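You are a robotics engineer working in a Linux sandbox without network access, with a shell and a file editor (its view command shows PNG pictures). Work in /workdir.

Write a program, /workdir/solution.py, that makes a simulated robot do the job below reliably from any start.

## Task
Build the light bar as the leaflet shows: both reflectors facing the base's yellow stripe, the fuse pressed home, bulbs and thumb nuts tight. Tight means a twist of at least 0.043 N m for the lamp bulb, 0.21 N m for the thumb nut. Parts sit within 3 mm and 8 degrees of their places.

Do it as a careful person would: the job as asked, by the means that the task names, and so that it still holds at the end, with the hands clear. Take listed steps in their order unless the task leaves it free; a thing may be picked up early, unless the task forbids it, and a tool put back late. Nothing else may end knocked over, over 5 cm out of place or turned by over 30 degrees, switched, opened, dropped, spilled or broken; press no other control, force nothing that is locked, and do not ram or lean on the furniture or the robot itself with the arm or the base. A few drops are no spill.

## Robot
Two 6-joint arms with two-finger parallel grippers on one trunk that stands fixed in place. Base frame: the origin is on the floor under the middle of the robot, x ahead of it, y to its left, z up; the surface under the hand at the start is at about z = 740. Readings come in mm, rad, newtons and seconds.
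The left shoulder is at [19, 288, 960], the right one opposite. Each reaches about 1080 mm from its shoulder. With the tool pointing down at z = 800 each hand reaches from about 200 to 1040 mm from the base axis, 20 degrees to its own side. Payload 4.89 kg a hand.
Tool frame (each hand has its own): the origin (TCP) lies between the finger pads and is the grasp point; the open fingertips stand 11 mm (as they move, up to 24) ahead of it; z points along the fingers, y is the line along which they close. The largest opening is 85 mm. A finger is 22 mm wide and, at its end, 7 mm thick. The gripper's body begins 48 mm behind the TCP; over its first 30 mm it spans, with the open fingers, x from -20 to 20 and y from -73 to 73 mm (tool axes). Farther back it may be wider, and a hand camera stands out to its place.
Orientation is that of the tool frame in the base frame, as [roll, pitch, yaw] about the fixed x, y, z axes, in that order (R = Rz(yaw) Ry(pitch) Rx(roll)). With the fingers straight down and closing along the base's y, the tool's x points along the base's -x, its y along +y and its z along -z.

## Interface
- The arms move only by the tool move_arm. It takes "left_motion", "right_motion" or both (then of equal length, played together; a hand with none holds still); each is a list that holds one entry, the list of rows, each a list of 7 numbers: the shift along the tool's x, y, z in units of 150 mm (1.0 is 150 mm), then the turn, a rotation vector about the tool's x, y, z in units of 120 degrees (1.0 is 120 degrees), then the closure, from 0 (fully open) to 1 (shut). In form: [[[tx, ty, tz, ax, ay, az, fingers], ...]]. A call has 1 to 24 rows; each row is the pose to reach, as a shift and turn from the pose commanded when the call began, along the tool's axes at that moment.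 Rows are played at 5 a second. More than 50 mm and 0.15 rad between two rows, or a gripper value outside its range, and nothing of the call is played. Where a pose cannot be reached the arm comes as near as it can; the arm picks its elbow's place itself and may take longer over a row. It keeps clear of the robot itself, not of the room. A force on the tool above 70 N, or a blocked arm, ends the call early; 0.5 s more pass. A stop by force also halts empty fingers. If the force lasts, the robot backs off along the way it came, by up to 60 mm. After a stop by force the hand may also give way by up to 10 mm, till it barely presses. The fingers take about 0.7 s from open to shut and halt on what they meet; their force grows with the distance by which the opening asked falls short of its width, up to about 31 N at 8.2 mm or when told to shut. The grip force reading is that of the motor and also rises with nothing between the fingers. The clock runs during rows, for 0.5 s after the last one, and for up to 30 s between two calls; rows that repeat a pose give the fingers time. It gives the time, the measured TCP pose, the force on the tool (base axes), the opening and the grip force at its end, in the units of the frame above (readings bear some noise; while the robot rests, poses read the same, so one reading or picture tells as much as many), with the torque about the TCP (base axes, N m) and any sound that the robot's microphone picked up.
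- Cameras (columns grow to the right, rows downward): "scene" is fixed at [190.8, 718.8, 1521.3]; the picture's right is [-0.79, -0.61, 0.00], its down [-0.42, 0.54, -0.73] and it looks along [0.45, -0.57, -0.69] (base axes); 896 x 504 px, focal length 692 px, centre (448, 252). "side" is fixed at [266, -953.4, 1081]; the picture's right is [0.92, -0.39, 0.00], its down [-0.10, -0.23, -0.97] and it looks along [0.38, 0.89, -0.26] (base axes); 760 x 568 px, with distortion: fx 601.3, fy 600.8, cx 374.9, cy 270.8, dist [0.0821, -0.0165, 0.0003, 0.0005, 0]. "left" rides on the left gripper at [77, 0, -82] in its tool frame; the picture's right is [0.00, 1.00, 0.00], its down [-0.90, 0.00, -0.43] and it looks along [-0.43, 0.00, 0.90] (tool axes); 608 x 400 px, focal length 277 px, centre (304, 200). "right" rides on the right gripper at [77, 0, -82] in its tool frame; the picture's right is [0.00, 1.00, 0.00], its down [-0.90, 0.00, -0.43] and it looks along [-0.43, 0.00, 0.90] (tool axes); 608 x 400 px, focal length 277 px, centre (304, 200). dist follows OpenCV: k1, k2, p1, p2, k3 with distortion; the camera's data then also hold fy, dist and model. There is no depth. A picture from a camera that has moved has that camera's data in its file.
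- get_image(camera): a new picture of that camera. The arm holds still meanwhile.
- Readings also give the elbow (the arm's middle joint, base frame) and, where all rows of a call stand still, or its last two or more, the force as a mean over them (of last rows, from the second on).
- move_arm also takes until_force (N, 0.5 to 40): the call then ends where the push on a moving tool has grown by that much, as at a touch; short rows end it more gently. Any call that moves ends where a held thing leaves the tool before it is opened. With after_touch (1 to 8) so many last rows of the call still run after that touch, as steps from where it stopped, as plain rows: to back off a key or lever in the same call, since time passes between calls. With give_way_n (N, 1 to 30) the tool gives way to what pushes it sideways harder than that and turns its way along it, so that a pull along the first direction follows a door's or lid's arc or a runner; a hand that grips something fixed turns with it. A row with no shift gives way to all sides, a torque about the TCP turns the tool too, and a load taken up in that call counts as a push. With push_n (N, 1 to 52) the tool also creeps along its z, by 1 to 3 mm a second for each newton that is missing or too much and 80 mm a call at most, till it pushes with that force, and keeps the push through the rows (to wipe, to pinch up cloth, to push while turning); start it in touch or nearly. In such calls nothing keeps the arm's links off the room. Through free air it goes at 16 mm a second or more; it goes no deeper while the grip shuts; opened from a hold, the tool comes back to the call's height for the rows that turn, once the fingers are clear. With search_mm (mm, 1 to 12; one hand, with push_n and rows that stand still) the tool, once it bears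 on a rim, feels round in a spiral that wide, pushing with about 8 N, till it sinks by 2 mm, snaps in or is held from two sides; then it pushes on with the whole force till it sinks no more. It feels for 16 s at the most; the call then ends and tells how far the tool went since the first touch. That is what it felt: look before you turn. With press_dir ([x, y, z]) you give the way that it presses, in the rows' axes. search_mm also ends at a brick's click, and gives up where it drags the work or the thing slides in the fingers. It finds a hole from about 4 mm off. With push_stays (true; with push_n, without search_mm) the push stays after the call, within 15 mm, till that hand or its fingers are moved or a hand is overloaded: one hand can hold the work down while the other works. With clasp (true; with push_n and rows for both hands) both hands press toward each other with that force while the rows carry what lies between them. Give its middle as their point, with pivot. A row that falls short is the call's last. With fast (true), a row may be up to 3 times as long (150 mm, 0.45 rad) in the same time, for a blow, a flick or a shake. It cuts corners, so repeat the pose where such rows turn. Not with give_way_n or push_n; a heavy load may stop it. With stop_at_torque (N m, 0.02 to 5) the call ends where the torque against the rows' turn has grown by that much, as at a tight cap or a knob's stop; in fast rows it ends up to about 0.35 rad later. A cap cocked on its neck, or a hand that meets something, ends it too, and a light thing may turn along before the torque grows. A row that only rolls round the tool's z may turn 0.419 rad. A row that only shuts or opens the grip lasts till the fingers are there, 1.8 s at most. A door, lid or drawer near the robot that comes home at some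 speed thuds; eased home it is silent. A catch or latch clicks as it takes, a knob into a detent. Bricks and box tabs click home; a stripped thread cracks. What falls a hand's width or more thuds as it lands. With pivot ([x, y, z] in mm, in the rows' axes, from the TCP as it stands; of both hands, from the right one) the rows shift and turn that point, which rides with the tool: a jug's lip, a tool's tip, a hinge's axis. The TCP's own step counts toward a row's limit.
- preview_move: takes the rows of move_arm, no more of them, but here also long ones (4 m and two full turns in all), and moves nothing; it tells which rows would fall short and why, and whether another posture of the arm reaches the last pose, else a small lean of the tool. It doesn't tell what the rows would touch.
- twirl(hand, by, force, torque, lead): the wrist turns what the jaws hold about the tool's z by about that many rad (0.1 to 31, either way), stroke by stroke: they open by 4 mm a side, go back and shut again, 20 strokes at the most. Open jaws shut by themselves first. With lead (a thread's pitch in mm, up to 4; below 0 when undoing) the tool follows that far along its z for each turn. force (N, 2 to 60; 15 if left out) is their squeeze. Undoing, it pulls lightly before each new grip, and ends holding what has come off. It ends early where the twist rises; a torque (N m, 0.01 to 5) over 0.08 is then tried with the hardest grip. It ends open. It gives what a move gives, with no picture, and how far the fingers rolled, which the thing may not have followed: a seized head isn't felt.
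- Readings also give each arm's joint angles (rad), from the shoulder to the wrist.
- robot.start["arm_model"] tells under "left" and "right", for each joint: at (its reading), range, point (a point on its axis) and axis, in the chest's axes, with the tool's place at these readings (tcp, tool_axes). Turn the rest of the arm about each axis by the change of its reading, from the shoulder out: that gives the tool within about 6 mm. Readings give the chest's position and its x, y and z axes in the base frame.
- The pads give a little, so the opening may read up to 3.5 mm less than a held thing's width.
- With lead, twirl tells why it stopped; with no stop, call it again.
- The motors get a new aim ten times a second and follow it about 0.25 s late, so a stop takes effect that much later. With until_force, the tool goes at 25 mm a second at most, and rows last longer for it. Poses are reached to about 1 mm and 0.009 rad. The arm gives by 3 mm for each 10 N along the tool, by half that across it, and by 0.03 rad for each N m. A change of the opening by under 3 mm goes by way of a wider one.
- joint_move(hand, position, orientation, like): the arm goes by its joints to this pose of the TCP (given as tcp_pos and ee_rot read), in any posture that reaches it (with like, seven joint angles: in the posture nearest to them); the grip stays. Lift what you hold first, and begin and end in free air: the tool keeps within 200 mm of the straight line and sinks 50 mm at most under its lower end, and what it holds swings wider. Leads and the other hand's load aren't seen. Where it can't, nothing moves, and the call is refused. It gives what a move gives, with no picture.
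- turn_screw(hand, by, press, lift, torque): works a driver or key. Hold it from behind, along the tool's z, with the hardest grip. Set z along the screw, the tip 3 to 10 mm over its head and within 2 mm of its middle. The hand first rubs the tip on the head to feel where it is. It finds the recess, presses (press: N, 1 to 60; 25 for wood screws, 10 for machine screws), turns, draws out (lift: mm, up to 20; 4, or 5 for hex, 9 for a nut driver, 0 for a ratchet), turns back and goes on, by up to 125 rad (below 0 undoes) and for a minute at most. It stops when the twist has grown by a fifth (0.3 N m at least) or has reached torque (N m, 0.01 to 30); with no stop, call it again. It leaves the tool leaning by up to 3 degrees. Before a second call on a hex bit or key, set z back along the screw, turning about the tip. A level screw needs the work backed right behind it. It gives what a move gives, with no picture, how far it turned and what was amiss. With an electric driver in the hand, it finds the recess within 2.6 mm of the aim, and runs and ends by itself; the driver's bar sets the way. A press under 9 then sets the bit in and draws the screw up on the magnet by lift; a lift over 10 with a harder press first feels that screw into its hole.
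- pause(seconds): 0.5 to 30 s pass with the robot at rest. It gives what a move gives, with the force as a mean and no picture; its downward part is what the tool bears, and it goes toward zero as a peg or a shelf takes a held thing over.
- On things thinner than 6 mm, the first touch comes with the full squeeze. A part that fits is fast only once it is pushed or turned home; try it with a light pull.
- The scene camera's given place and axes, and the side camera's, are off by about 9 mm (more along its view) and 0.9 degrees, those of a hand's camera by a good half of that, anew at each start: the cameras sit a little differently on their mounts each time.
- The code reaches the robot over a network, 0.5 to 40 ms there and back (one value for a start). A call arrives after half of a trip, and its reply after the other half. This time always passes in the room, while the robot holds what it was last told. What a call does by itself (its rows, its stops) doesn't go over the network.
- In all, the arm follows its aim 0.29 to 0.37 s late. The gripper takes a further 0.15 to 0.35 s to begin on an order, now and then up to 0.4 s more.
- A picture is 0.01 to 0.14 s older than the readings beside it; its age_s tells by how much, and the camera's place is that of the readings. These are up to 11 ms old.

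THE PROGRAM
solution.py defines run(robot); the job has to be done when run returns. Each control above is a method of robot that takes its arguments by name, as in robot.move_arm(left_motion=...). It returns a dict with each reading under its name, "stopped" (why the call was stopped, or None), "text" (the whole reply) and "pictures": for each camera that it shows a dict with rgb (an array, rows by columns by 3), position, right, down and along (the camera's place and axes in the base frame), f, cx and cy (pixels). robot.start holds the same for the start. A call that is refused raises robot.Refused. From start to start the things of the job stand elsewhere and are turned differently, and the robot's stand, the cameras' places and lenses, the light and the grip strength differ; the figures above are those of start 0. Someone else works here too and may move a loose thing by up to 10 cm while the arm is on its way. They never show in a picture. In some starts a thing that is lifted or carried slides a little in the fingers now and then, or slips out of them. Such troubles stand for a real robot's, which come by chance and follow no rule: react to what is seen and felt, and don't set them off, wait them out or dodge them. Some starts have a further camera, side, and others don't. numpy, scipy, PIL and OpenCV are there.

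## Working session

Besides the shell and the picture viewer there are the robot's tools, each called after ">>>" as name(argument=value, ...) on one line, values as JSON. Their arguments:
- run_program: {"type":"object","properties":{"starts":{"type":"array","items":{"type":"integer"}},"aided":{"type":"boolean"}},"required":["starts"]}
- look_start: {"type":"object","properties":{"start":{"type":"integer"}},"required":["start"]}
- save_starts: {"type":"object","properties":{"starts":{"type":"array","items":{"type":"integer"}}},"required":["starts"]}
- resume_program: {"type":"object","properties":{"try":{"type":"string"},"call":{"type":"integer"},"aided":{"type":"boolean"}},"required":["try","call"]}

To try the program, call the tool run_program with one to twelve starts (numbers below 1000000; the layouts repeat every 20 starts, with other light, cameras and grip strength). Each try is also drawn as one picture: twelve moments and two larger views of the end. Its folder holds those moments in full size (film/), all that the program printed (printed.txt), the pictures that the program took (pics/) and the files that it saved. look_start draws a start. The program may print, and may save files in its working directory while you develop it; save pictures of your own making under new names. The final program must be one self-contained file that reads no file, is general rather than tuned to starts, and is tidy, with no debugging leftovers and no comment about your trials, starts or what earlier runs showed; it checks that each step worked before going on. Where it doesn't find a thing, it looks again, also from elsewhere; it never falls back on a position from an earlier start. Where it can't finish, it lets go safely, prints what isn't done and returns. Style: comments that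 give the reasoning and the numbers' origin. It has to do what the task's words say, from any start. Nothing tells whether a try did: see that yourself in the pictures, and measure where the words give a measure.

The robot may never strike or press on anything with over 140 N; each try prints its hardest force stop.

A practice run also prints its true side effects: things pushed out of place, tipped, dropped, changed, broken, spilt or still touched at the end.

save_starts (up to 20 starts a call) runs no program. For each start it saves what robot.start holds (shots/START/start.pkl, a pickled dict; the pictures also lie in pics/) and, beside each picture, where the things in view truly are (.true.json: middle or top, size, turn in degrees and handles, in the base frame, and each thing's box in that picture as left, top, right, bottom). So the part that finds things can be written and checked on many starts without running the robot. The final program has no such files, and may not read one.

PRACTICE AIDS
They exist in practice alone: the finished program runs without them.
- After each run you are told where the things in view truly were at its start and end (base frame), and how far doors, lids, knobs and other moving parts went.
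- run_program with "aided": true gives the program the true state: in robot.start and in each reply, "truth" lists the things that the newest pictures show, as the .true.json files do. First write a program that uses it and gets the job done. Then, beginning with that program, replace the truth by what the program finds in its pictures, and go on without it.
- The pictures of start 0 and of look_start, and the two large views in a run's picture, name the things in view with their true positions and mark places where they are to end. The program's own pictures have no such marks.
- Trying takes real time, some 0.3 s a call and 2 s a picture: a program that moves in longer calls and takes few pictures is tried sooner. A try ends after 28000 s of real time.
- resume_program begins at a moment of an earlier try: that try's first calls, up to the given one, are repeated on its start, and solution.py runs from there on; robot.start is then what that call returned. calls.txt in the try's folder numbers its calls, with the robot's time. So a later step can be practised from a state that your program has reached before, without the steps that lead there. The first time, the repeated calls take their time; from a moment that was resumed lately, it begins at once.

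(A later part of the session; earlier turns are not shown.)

View /workdir/tmp/csa.png

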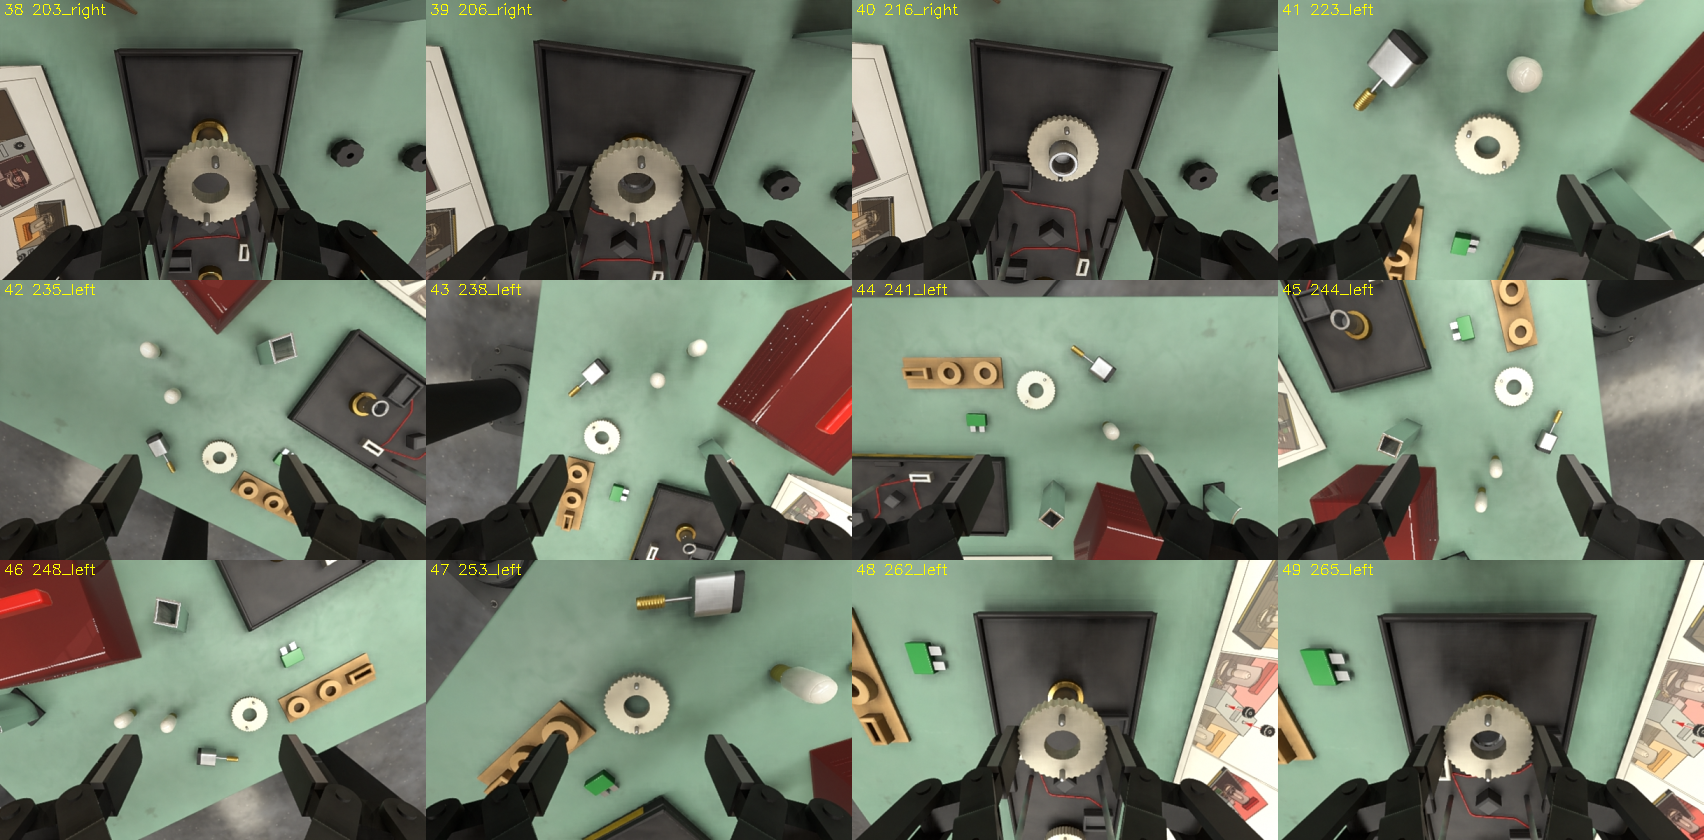

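View /workdir/tmp/csb.png

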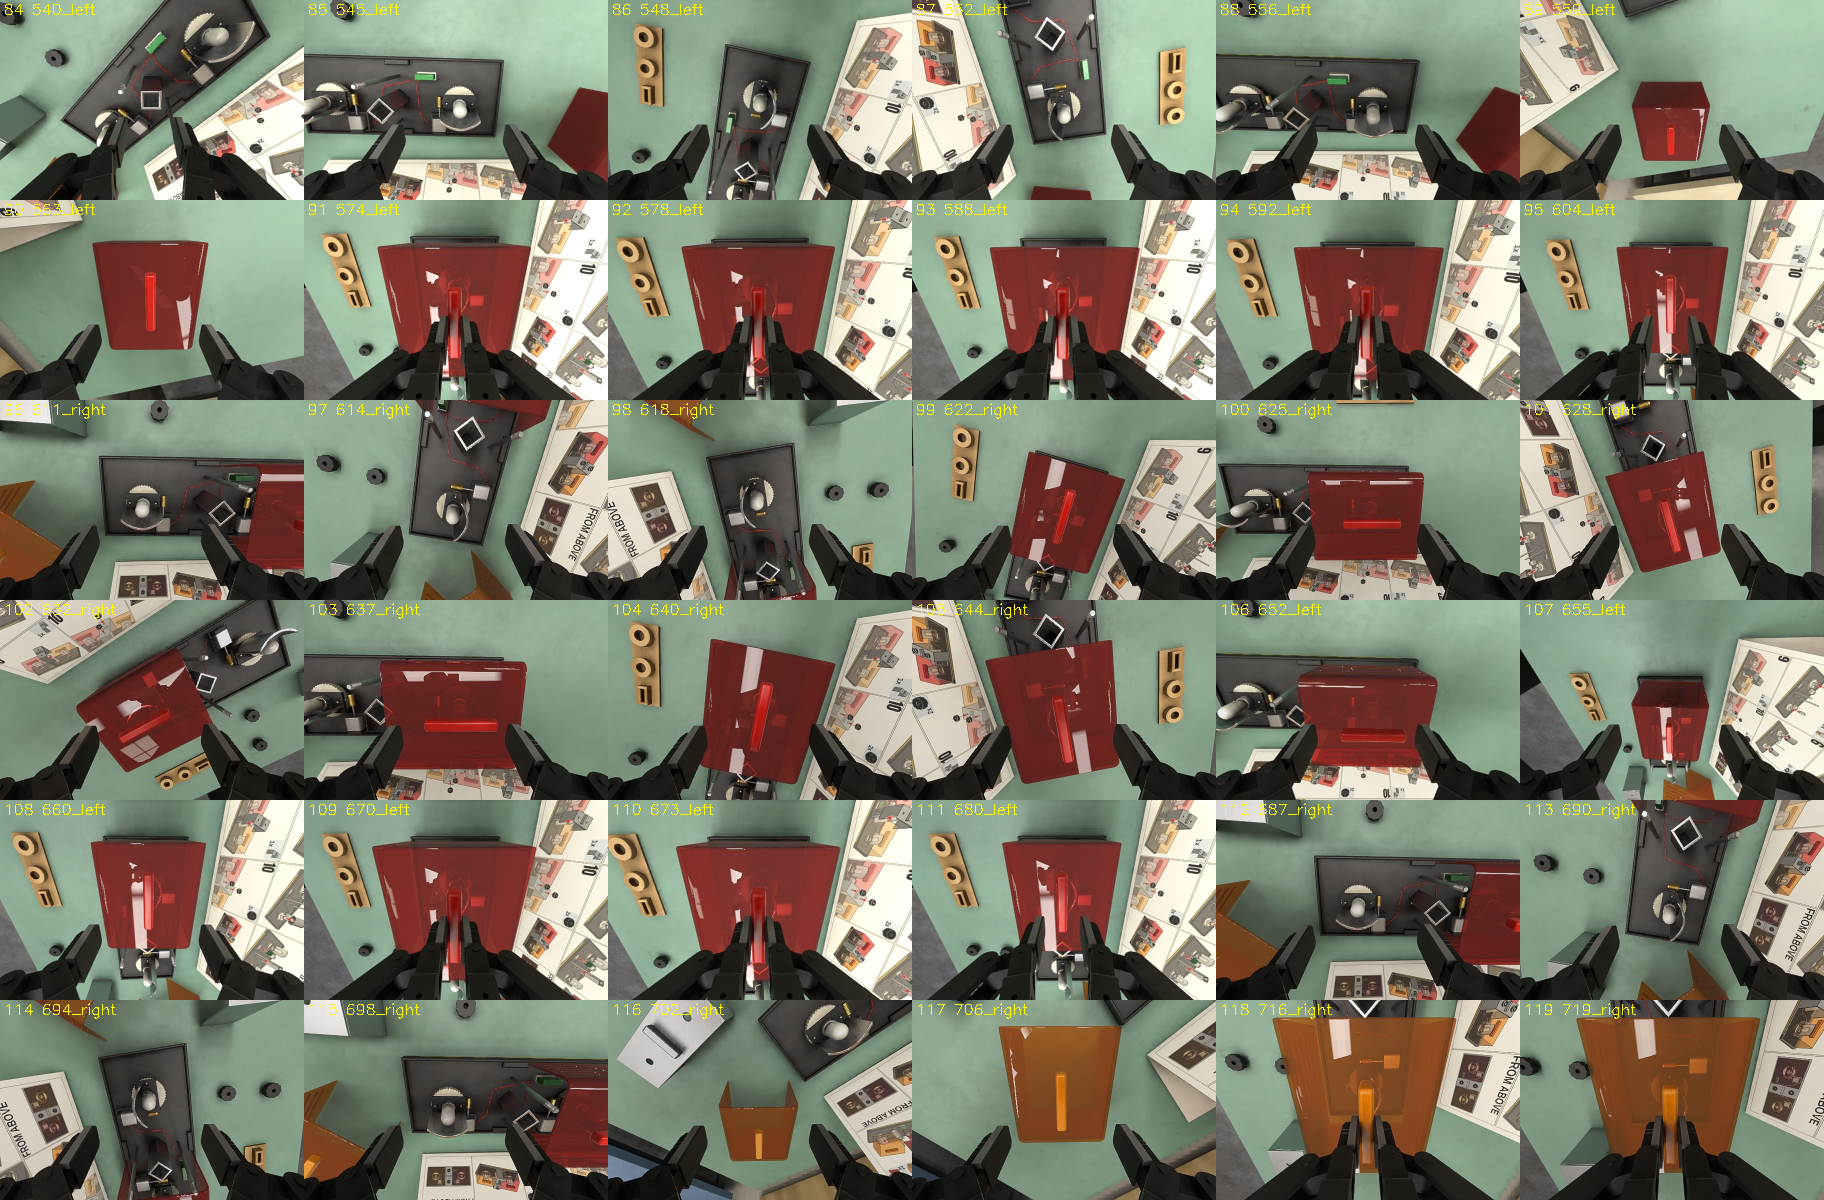

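```bash
cd /workdir; sed -n 1,560p solution.py
```

```text
"""Builds the light bar as its leaflet shows.

The hand cameras are calibrated on the base, and every part is then found by fitting its shape to their
pictures. Step by step, a part is measured again from near, gripped, measured in the hand together with
its seat, and lowered with a light push. Bulbs and thumb nuts are twirled to a torque, and the fuse is pressed
till it snaps in. A last look confirms each seat. Whatever slips, or is not where it was, is searched for.

Lengths are in mm, angles in rad and forces in N, unless a comment says otherwise.
"""

import itertools
from collections import namedtuple
from contextlib import suppress
from functools import cache, cached_property

import cv2
import numpy as np
from scipy.spatial.transform import Rotation

# ---------------------------------------------------------------------------
# Poses: 4 x 4 matrices, in mm and rad
# ---------------------------------------------------------------------------

deg = np.radians
norm = np.linalg.norm
EYE = np.eye(4)


def unit(v):
    return v / np.maximum(norm(v, axis=-1, keepdims=True), 1e-9)


def cross(a, b):
    """Of two single vectors; many times faster than numpy's."""
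    return np.array([a[1] * b[2] - a[2] * b[1], a[2] * b[0] - a[0] * b[2], a[0] * b[1] - a[1] * b[0]])


def pose(rot=None, at=(0, 0, 0)):
    T = np.eye(4)
    if rot is not None:
        T[:3, :3] = rot
    T[:3, 3] = at
    return T


def shift(x=0.0, y=0.0, z=0.0):
    return pose(at=(x, y, z))


def turn(x=0.0, y=0.0, z=0.0):
    """The pose that turns by the rotation vector (x, y, z)."""
    return pose(cv2.Rodrigues(np.array([x, y, z], float))[0])


def inv(T):
    return pose(T[:3, :3].T, -T[:3, :3].T @ T[:3, 3])


def apply(T, points):
    return np.asarray(points, float) @ T[:3, :3].T + T[:3, 3]


def rotvec(T):
    return Rotation.from_matrix(T[:3, :3]).as_rotvec()


def yaw_of(T):
    return np.arctan2(T[1, 0], T[0, 0])


def tilt_of(T):
    return np.arccos(np.clip(T[2, 2], -1, 1))


def wrap(angle, period=2 * np.pi):
    return (angle + period / 2) % period - period / 2


def about(point, T):
    """T carried out about a point instead of the origin."""
    return shift(*point) @ T @ shift(*-np.asarray(point, float))


def gap(A, B):
    """Distance and angle between two poses."""
    cosine = (np.sum(A[:3, :3] * B[:3, :3]) - 1) / 2
    return norm(A[:3, 3] - B[:3, 3]), np.arccos(np.clip(cosine, -1, 1))


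def at_height(T, z):
    return shift(z=z - T[2, 3]) @ T


# ---------------------------------------------------------------------------
# Shapes: solids whose edges are sought in the pictures
# ---------------------------------------------------------------------------

# A solid is a stack of closed rings joined by quads; a hole is one taken away.
# Its weight tells how much its edges count in a fit.
Solid = namedtuple("Solid", "rings colour hole weight")


def circle(r, n=24):
    a = np.arange(n) * 2 * np.pi / n
    # The corners stand a little out, so that the outline is right on average.
    return np.c_[np.cos(a), np.sin(a)] * np.reshape(r, (-1, 1)) * (1 + (np.pi / n) ** 2 / 3)


def rect(w, h, r=0.0):
    """A rectangle about the origin, with corners rounded by r."""
    corners = np.array([[1, 1], [-1, 1], [-1, -1], [1, -1]]) * [w / 2 - r, h / 2 - r]
    if not r:
        return corners
    a = (np.arange(4)[:, None] + np.linspace(0, 1, 5)) * np.pi / 2
    return (corners[:, None] + r * np.stack([np.cos(a), np.sin(a)], -1)).reshape(-1, 2)


def loft(sections, colour, at=EYE, hole=False, weight=1.0):
    """A solid through (outline, z) sections, from the bottom up."""
    rings = [apply(at, np.c_[outline, np.full(len(outline), z)]) for outline, z in sections]
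    return Solid(np.array(rings), colour, hole, weight)


def prism(outline, z0, z1, colour, **options):
    return loft([(outline, z0), (outline, z1)], colour, **options)


def lathe(profile, colour, n=24, **options):
    return loft([(circle(r, n), z) for r, z in profile], colour, **options)


def faces(solid):
    """The triangles of a solid's wall, and those of its two caps, all turned outward."""
    here, ahead = solid.rings, np.roll(solid.rings, -1, 1)
    wall = np.concatenate([np.stack(corners, 2).reshape(-1, 3, 3) for corners in
                           ((here[:-1], ahead[:-1], ahead[1:]), (here[:-1], ahead[1:], here[1:]))])
    hub = np.broadcast_to(here.mean(1, keepdims=True), here.shape)
    return wall, np.concatenate([np.stack([hub[0], ahead[0], here[0]], 1), np.stack([hub[-1], here[-1], ahead[-1]], 1)])


def areas(triangles):
    """Each triangle's normal, as long as its area."""
    return np.cross(triangles[:, 1] - triangles[:, 0], triangles[:, 2] - triangles[:, 0]) / 2


class Shape:
    """Points along the edges and on the skin of some solids, and the triangles that can hide them."""

    CREASE = np.cos(deg(50))  # flatter edges show only where they form the outline

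    def __init__(self, solids, spacing=1.5):
        self.solids, self.colours = solids, np.array([solid.colour for solid in solids])
        edges, triangles, signs = [], [], []
        for number, solid in enumerate(solids):
            here, ahead = solid.rings, np.roll(solid.rings, -1, 1)
            sense = -1 if solid.hole else 1
            sides = sense * unit(np.cross(ahead[:-1] - here[:-1], here[1:] - here[:-1]))
            axis = unit(np.cross(here[0], ahead[0]).sum(0))
            cap = np.broadcast_to(axis, here[:1].shape)
            bands = np.concatenate([-cap, sides, cap])
            for group in ((here, ahead, bands[:-1], bands[1:]),
                          (here[:-1], here[1:], sides, np.roll(sides, 1, 1))):
                rows = np.concatenate(group, -1).reshape(-1, 12)
                edges.append(np.c_[rows, np.tile([solid.weight, number], (len(rows), 1))])
            # Caps are fans of signed triangles: dents and holes then count against the rest.
            wall, caps = faces(solid)
            triangles += [wall, caps]
            signs += [np.ones(len(wall)), sense * np.sign(areas(caps) @ axis) * np.repeat([-1, 1], len(caps) // 2)]
        self.owner = np.repeat(np.arange(len(signs)) // 2, [len(s) for s in signs])
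        self.whole = np.concatenate([np.full(len(s), s.min() > 0) for s in signs])
        self.triangles, self.signs = np.concatenate(triangles), np.concatenate(signs)

        edges = np.concatenate(edges)
        length = norm(edges[:, 3:6] - edges[:, :3], axis=1)
        counts = np.maximum(1, np.round(length / spacing)).astype(int)
        part = np.concatenate([(np.arange(n) + 0.5) / n for n in counts])[:, None]
        self.length = np.repeat(length / counts, counts)
        edges = np.repeat(edges, counts, 0)
        self.points = edges[:, :3] * (1 - part) + edges[:, 3:6] * part
        self.tangents = unit(edges[:, 3:6] - edges[:, :3])
        self.normals = edges[:, 6:9], edges[:, 9:12]
        self.crease = np.sum(self.normals[0] * self.normals[1], 1) < self.CREASE
        self.weight, self.solid = edges[:, 12], edges[:, 13].astype(int)
        self.corners = np.concatenate([s.rings.reshape(-1, 3) for s in solids if not s.hole])
        self.middle = (self.corners.min(0) + self.corners.max(0)) / 2
        self.radius = norm(self.corners - self.middle, axis=1).max()

    @cached_property
    def skin(self):
        """Points strewn over the surface, one to 2.5 mm^2 in no order, with their normals and solids."""
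        random = np.random.default_rng(0)
        normals = areas(self.triangles)
        size = norm(normals, axis=1) * self.whole
        pick = random.choice(len(size), int(size.sum() / 2.5), p=size / size.sum())
        points = np.einsum("nk,nki->ni", random.dirichlet((1, 1, 1), len(pick)), self.triangles[pick])
        normals, owner, keep = unit(normals[pick]), self.owner[pick], np.ones(len(pick), bool)
        for number, solid in enumerate(self.solids):
            if solid.hole:  # a hole runs along z through the solids that are listed before it
                normals[owner == number] *= -1
                ring = solid.rings[-1, :, :2]
                inward = (np.roll(ring, -1, 0) - ring)[:, ::-1] * [-1, 1]
                keep &= (owner >= number) | np.any(points[:, :2] @ inward.T < np.sum(ring * inward, 1), 1)
        return points[keep], normals[keep], owner[keep]

    @cached_property
    def cloud(self):
        return np.concatenate([self.points, self.skin[0]])

    def facing(self, eye):
        """The edge points that would show from an eye if nothing stood before them."""
        first, second = (np.sum(n * (eye - self.points), 1) > 0 for n in self.normals)
        return np.flatnonzero(((first != second) | (self.crease & first)) & (self.weight > 0))

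    def hides(self, eye, points):
        """Which points lie behind this shape, seen from an eye; all in the shape's frame."""
        hidden = np.zeros(len(points), bool)
        rays = points - eye
        reach = norm(rays, axis=1)
        rays = rays / reach[:, None]
        centre = self.middle - eye
        near = np.flatnonzero((centre @ centre - (rays @ centre) ** 2 < self.radius ** 2)
                              & (reach > norm(centre) - self.radius))
        if not len(near):
            return hidden
        a, b, c = (self.triangles - eye).transpose(1, 0, 2)
        walls = np.cross([a, b, c], [b, c, a])
        volume = np.sum(a * walls[1], 1)
        walls = (walls * np.sign(volume)[:, None]).transpose(0, 2, 1)
        for chunk in np.array_split(near, len(near) // 100 + 1):
            u, v, w = rays[chunk] @ walls
            # A face must stand 0.4 mm before a point, so that no edge hides itself.
            hits = (u > 0) & (v > 0) & (w > 0) & (abs(volume) < (u + v + w) * (reach[chunk, None] - 0.4))
            hidden[chunk] = hits @ self.signs > 0.5
        return hidden


# ---------------------------------------------------------------------------
# The hand's build, in the tool frame (data sheet, and measured in pictures)
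# ---------------------------------------------------------------------------

OPEN = 85.0
DOWN = pose(np.diag([-1.0, 1, -1]))
# The hand camera's nominal mount; its axes are the picture's right, down and along.
MOUNT = pose(Rotation.from_matrix([[0, -0.9032, -0.4293], [1, 0, 0], [0, -0.4293, 0.9032]]).as_matrix(), (77, 0, -82))


def tool_pose(at, yaw=0.0, lean=0.0, sway=0.0):
    """The tool pointing down; lean tips the fingers away from the camera's side, sway across."""
    return shift(*at) @ turn(z=yaw) @ turn(y=-lean) @ turn(x=sway) @ DOWN


def tip_of(width):
    """How far the fingertips stand ahead of the TCP: they swing on links 57 mm long."""
    return 24.2 - 57.15 * (1 - np.sqrt(1 - (width / 114.3 - 0.094) ** 2))


def block(x, y, z):
    """A box between the given limits."""
    return prism(rect(np.ptp(x), np.ptp(y)) + [np.mean(x), np.mean(y)], *z, "black")


def finger_solids(width):
    """For each finger: its pad, its shank, its knuckle and the links behind that."""
    tip, face = tip_of(width), width / 2
    solids = []
    for side in (-1, 1):
        def section(x, y0, y1, z):
            return rect(2 * x, y1 - y0) + [0, side * (y0 + y1) / 2], z
        solids += [loft(sections, "black") for sections in (
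            [section(11, face, face + 7, tip - 38), section(11, face, face + 7, tip)],
            [section(8, face, face + 13, tip - 38), section(8, face, face + 12, tip - 6)],
            [section(14, face, face + 31, tip - 44), section(14, face, face + 17, tip - 36)],
            [section(20, 5, 70, -92), section(20, face, 66 + width / 12, tip - 66),
             section(20, face, face + 33, tip - 44)])]
    return solids


@cache
def hand_cloud(width):
    """Points on the hand at an opening, 5 mm apart: too close for a stud to pass between."""
    solids = finger_solids(width) + [
        block((-20, 20), (-40, 40), (-80, -48)), block((-32, 32), (-42, 42), (-104, -78)),
        prism(circle(42, 12), -190, -98, "black"),
        block((-56, -28), (-22, 22), (-122, -82)), block((30, 98), (-22, 22), (-125, -78))]
    points = Shape(solids, 3.0).cloud
    return points[np.unique(np.round(points / 5), axis=0, return_index=True)[1]]


# ---------------------------------------------------------------------------
# The parts, measured in close pictures. Each stands upright on its origin.
# The base's x runs along the bar, and its yellow stripe is on the -y side.
# ---------------------------------------------------------------------------

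FLOOR, RIM, ROOF = 14.0, 19.1, 108.0  # heights of the base's floor and rim, and of the domes on it
POST_X, POST_TOP = 105.0, 49.5
STUD_Y, STUD_TOP = 40.0, 124.7
SOCKET, SOCKET_TOP = shift(-50, -42), 24.0
CRADLE_X, CRADLE_Y, CRADLE_BED, CRADLE_TOP = 71.5, 42.5, 19.5, 23.5
DIAGONAL, HALF = turn(z=np.pi / 4), turn(z=np.pi)
ALONG_Y = turn(x=-np.pi / 2)  # lays a solid's axis along y
ALONG_X = turn(z=np.pi / 2) @ turn(x=np.pi / 2)  # lays it along x, with its outline in y and z
BOTH = (-1, 1)


def tube(outer, inner, z0, z1, colour, **options):
    return [prism(outer, z0, z1, colour, **options), prism(inner, z0, z1, colour, hole=True, **options)]


def hood(width, top, radius, foot=0.0):
    """An outline with two rounded shoulders."""
    return np.r_[[[width / 2, foot]], rect(width, 2 * top, radius)[:10], [[-width / 2, foot]]]


def base_solids():
    # The rim's and the cradles' rounded edges show as several lines, so they count for little.
    solids = [prism(rect(355, 143), 0, RIM, "black"),
              prism(rect(345.6, 133.6), FLOOR, RIM, "black", hole=True, weight=0.2),
              prism(rect(345, 133), 1, FLOOR, "black", weight=0),
              prism(rect(19, 19), FLOOR, 25.5, "black", at=DIAGONAL),
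              *tube(rect(31, 12.8), rect(23, 4.7), FLOOR, SOCKET_TOP, "white", at=SOCKET, weight=2)]
    for side in BOTH:
        solids += tube(circle(10.4), circle(8), FLOOR, POST_TOP, "black", at=shift(side * POST_X), weight=2)
        solids += tube(rect(30.3, 36.2), rect(26.2, 32.1), FLOOR, CRADLE_TOP, "black",
                       at=shift(side * CRADLE_X, CRADLE_Y), weight=0.4)
        solids += [lathe([(2.9, FLOOR), (2.9, STUD_TOP - 2), (2, STUD_TOP)], "steel", 12, at=shift(y=side * STUD_Y)),
                   prism(rect(26, 32), FLOOR, CRADLE_BED, "black", at=shift(side * CRADLE_X, CRADLE_Y), weight=0),
                   prism(rect(40.6, 8), FLOOR, RIM, "black", at=shift(y=side * 62), weight=0)]
    return solids


def bush_solids():
    return tube(circle(16.3, 32), circle(11.5, 32), 0, 10, "gold")


def gear_solids():
    # The teeth, 28 mm out, make a ragged edge.
    return [prism(circle(27.4, 32), 0, 10, "white", weight=0.3), prism(circle(11.1), 0, 10, "white", hole=True),
            *(lathe([(1.9, 10), (1.9, 17), (1.1, 18)], "steel", 8, at=shift(side * 20.6), weight=2) for side in BOTH)]


def motor_solids():
    axis, can = shift(z=9.5) @ ALONG_Y, rect(24, 19, 4.5)
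    return [prism(can, 3.5, 27.5, "steel", at=axis), prism(can, 27.5, 33.5, "black", at=axis),
            prism(circle(1, 8), -14.7, 3.5, "steel", at=axis, weight=0.3),
            prism(circle(3.8, 12), -33.5, -14.7, "gold", at=axis)]


def bulb_solids():
    return [prism(circle(6.5, 16), 0, 16, "gold"),
            lathe([(6.5, 16), (9.55, 20), (9.55, 40.5), (8.3, 45), (5.2, 48)], "white", 20)]


def reflector_solids():
    a = deg(np.linspace(-48, 48, 11))
    spokes = np.c_[-np.sin(a), np.cos(a)]
    shell = np.r_[35.1 * spokes, 32.5 * spokes[::-1]] - [0, 15.8]
    return [*tube(rect(54, 34) + [0, 2], circle(11.4), 0, 5, "black"),
            *(prism(circle(3, 10), 0, 5, "black", at=shift(side * 20.6), hole=True) for side in BOTH),
            prism(shell, 5, 60, "steel")]


def fuse_solids():
    # Its edges are rounded, so it looks smaller than it is: 9 mm thick.
    return [prism(rect(28.5, 8.2), 10.1, 28.6, "green"), prism(rect(2, 9), 18, 20, "green", weight=0),
            *(prism(rect(7.8, 1.2), 0, 10.1, "steel", at=shift(side * 7)) for side in BOTH)]


def mirror_solids():
    # Its inside shows only as a dark square.
    return [*tube(rect(26, 26), rect(20.7, 20.7), 0, 70, "chrome"), prism(rect(20.6, 20.6), 1, 69, "dark", weight=0)]


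def dome_solids(colour):
    """The closed end is at +x."""
    arch = np.r_[hood(131.2, 93.5, 10.8), hood(126.2, 91, 8.3)[::-1]]
    return [prism(arch, -75, 75, colour, at=ALONG_X),
            prism(hood(131.2, 93.5, 10.8), 72.5, 75.6, colour, at=ALONG_X, weight=0),
            prism(hood(10.2, 108.4, 2, 93.5), -28.5, 43.6, colour, at=ALONG_X)]


def cover_solids():
    return [prism(rect(56, 140), 85.5, 88, "steel"),
            *(prism(circle(4.5, 16), 85.5, 88, "steel", at=shift(y=side * STUD_Y), hole=True) for side in BOTH),
            *(prism(rect(56, 2.5), 0, 85.5, "steel", at=shift(y=side * 68.75)) for side in BOTH),
            prism(hood(10, 100, 2, 88), -19, 19, "steel", at=ALONG_X)]


def nut_solids():
    # The ten lobes stand 0.6 mm out of this circle and in.
    return [*tube(circle(13.3), circle(3.4, 12), 5.7, 16, "black"), prism(circle(8, 12), 0, 5.7, "black", weight=0)]


def holder_solids():
    """The wooden stand, with a slot that takes the fuse and two cups that take bulbs."""
    return [prism(rect(140, 42.5), 0, 5, "wood"), *tube(rect(34, 15), rect(24.5, 6.3), 5, 15, "wood", at=shift(48.5)),
            *(solid for x in (0, -50) for solid in tube(circle(15.8), circle(7.6, 16), 5, 15, "wood", at=shift(x)))]


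def leaflet_solids():
    """Its lower edge lies along y, and it leans back over its foot."""
    return [prism(rect(2, 420) + [1, 0], 0, 297, "white", at=shift(z=5.5) @ turn(y=deg(29.5))),
            prism(rect(200, 420) + [102, 0], 0, 4, "white", weight=0)]


class Kind:
    """A sort of part. It looks the same after 1 / fold of a turn about z; fold 0 means round."""

    def __init__(self, name, solids, count=1, fold=1, steady=(EYE,), falls=()):
        self.name, self.count, self.fold = name, count, fold
        size = max(np.ptp(solid.rings) for solid in solids)
        self.shape = Shape(solids, 1.5 if size < 80 else 3.0)
        # The ways in which it may be laid down, the best first, and all in which it may be found.
        self.steady = [self.laid(way) for way in steady]
        self.rests = self.steady + [self.laid(way) for way in falls]

    def laid(self, T):
        """Turned by T and resting on the origin."""
        x, y, _ = apply(T, self.shape.middle)
        return shift(-x, -y, -self.bottom(T)) @ T

    def bottom(self, T):
        return apply(T, self.shape.corners)[:, 2].min()

    def top(self, T):
        return apply(T, self.shape.corners)[:, 2].max()


def tipped(*angles, axis="x"):
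    return tuple(turn(**{axis: deg(angle)}) for angle in angles)


BASE = Kind("base", base_solids())
LEAFLET = Kind("leaflet", leaflet_solids())
HOLDER = Kind("holder", holder_solids())
BUSH = Kind("bush", bush_solids(), 2, 0)
GEAR = Kind("gear", gear_solids(), 2, 2)
MOTOR = Kind("motor", motor_solids(), 2, falls=tipped(90, axis="y"))
BULB = Kind("bulb", bulb_solids(), 2, 0, falls=tipped(90))
REFLECTOR = Kind("reflector", reflector_solids(), 2, falls=tipped(-90, 110) + tipped(-90, 90, axis="y"))
FUSE = Kind("fuse", fuse_solids(), 1, 2, tipped(90) + tipped(90, axis="y"), tipped(0, 115, 65, 180))
MIRROR = Kind("mirror", mirror_solids(), 1, 4, falls=tipped(90))
DOME_FALLS = tipped(90) + tipped(-90, 90, axis="y")
RED = Kind("red dome", dome_solids("red"), falls=DOME_FALLS)
AMBER = Kind("amber dome", dome_solids("amber"), falls=DOME_FALLS)
DOMES = RED, AMBER
COVER = Kind("cover", cover_solids(), 1, 2, tipped(0, 90, axis="y"), tipped(90, 170))
NUT = Kind("thumb nut", nut_solids(), 2, 0, tipped(0, 90), tipped(43, 180))
HOLLOW = RED, AMBER, COVER
PARTS = RED, AMBER, COVER, GEAR, MOTOR, REFLECTOR, MIRROR, BUSH, BULB, NUT, FUSE
STANDS = {FUSE: [shift(48.5, 0, 5)], BULB: [shift(0, 0, 5), shift(-50, 0, 5)]}  # in the holder's frame


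# ---------------------------------------------------------------------------
# Pictures, and fitting shapes to them
# ---------------------------------------------------------------------------

# Colours are taken relative to the green bench, which cancels exposure and colour cast.
# Each is one or more ranges of log(red / green), log(green / blue) and log(green).
GLARE = (0.13, 0.25), (-0.2, 0.1), (0.15, 1.0)
COLOURS = {
    "bench": [((-0.05, 0.05), (-0.05, 0.06), (-0.25, 0.35))],
    "black": [((-0.05, 0.27), (-0.17, 0.12), (-4.0, -0.7)), ((0.14, 0.27), (-0.17, -0.05), (-1.0, -0.35))],
    "white": [((0.12, 0.25), (-0.17, 0.1), (-0.15, 1.0))],
    "steel": [((0.12, 0.25), (-0.2, -0.05), (-0.4, 1.0)), ((-0.1, 0.06), (-0.05, 0.06), (-1.3, -0.3))],
    "chrome": [((0.12, 0.32), (-0.2, 0.08), (-0.4, 1.0)), ((-0.1, 0.06), (-0.05, 0.06), (-1.3, -0.15))],
    "dark": [((-0.02, 0.34), (-0.17, 0.12), (-4.0, -0.5))],
    "gold": [((0.12, 0.35), (0.12, 1.2), (-1.0, 1.0)), ((0.35, 0.5), (0.45, 1.0), (-1.2, 0.0)), GLARE],
    "green": [((-1.5, -0.14), (0.14, 1.5), (-2.0, 0.5))],
    "red": [((0.7, 2.0), (-0.15, 0.25), (-2.5, 0.0))],
    "amber": [((0.54, 0.95), (0.35, 2.0), (-1.5, 0.3))],
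    "lens": [((0.36, 2.0), (-0.15, 2.0), (-2.5, 0.3))],  # either dome, also where it is seen aslant and looks pale
    "wood": [((0.33, 0.52), (0.15, 0.5), (-1.2, 0.4))],
}
BLEND = 0.06, 0.08, 0.2  # how far beyond its range a colour fades out
SHADE = 0, 0, 0.8  # how much darker a thing can be in the hand's shadow

Edges = namedtuple("Edges", "points across offset clear span")


def disc(radius):
    span = np.arange(-int(radius), int(radius) + 1)
    return (np.hypot(span, span[:, None]) <= radius).astype(np.uint8)


def likeness(hues, colour):
    """How well hues (last axis as in COLOURS) go with a colour, from 0 to 1."""
    best = 0
    for ranges in COLOURS[colour]:
        beyond = [(abs(hues[..., k] - (low + high) / 2) - (high - low) / 2) / BLEND[k]
                  for k, (low, high) in enumerate(ranges)]
        best = np.maximum(best, np.minimum(1 - np.maximum.reduce(beyond), 1))
    return best


class Mounting:
    """What is known of a hand camera."""

    def __init__(self):
        self.offset = EYE  # how it really sits, as a pose in its nominal frame
        self.slack = 20  # pixels by which the fingers may be off their computed place
        self.bench = np.float32([140, 168, 143])  # the bench's colour when it was last in view


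class View:
    """One picture from a hand camera."""

    def __init__(self, picture, mounting, width=OPEN):
        axes = np.array([picture["right"], picture["down"], picture["along"]], float).T
        self.nominal = pose(Rotation.from_matrix(axes).as_matrix(), picture["position"])
        self.tool = self.nominal @ inv(MOUNT)
        self.mounting, self.width = mounting, width
        self.f = float(picture["f"])
        self.centre = np.array([picture["cx"], picture["cy"]]) - 0.5  # as array indices
        self.rgb = cv2.GaussianBlur(np.ascontiguousarray(picture["rgb"], np.uint8), (0, 0), 0.5)
        some = np.float32(self.rgb[::4, ::4].reshape(-1, 3))
        r, g, b = some.T
        greenish = (g > 1.07 * r) & (g < 1.4 * r) & (g > 1.05 * b) & (g > 90)
        if greenish.mean() > 0.03:
            mounting.bench = np.median(some[greenish], 0)
        self.bench = mounting.bench
        self.mask_hand()

    def mask_hand(self):
        """Make the map that is 0 where the hand's own fingers are in the picture, and along its border."""
        self.free = np.ones(self.rgb.shape[:2], np.uint8)
        for solid in finger_solids(self.width):
            cv2.fillConvexPoly(self.free, self.hull(apply(self.tool, solid.rings.reshape(-1, 3))), 0)
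        self.free = np.pad(cv2.erode(self.free, disc(self.mounting.slack))[3:-4, 3:-4], (3, 4))

    @property
    def camera(self):
        return self.nominal @ self.mounting.offset

    def project(self, points):
        local = apply(inv(self.camera), points)
        return self.centre + self.f * local[..., :2] / np.maximum(local[..., 2:], 1.0)

    def hull(self, points):
        return cv2.convexHull(np.round(self.project(points)).astype(np.int32))

    def cells(self, pixels):
        index = np.clip(np.round(pixels), 0, np.array(self.free.shape[::-1]) - 1).astype(int)
        return index[..., 1], index[..., 0]

    def shows(self, pixels):
        """Which pixels lie in the picture and clear of the hand."""
        return self.free[self.cells(pixels)] > 0

    def sample(self, pixels):
        grid = np.asarray(pixels, np.float32).reshape(len(pixels), -1, 2)
        values = cv2.remap(self.rgb, grid, None, cv2.INTER_CUBIC, borderMode=cv2.BORDER_REPLICATE)
        return np.float32(values).reshape(*np.shape(pixels)[:-1], 3)

    def hues(self, rgb):
        logs = np.log(np.maximum(rgb, 0) / self.bench + 0.04)
        return np.stack([logs[..., 0] - logs[..., 1], logs[..., 1] - logs[..., 2], logs[..., 1]], -1)

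    def unhidden(self, points, bodies):
        """The numbers of those points that show in the picture; bodies are pairs of shape and pose."""
        index = np.flatnonzero(self.shows(self.project(points)))
```

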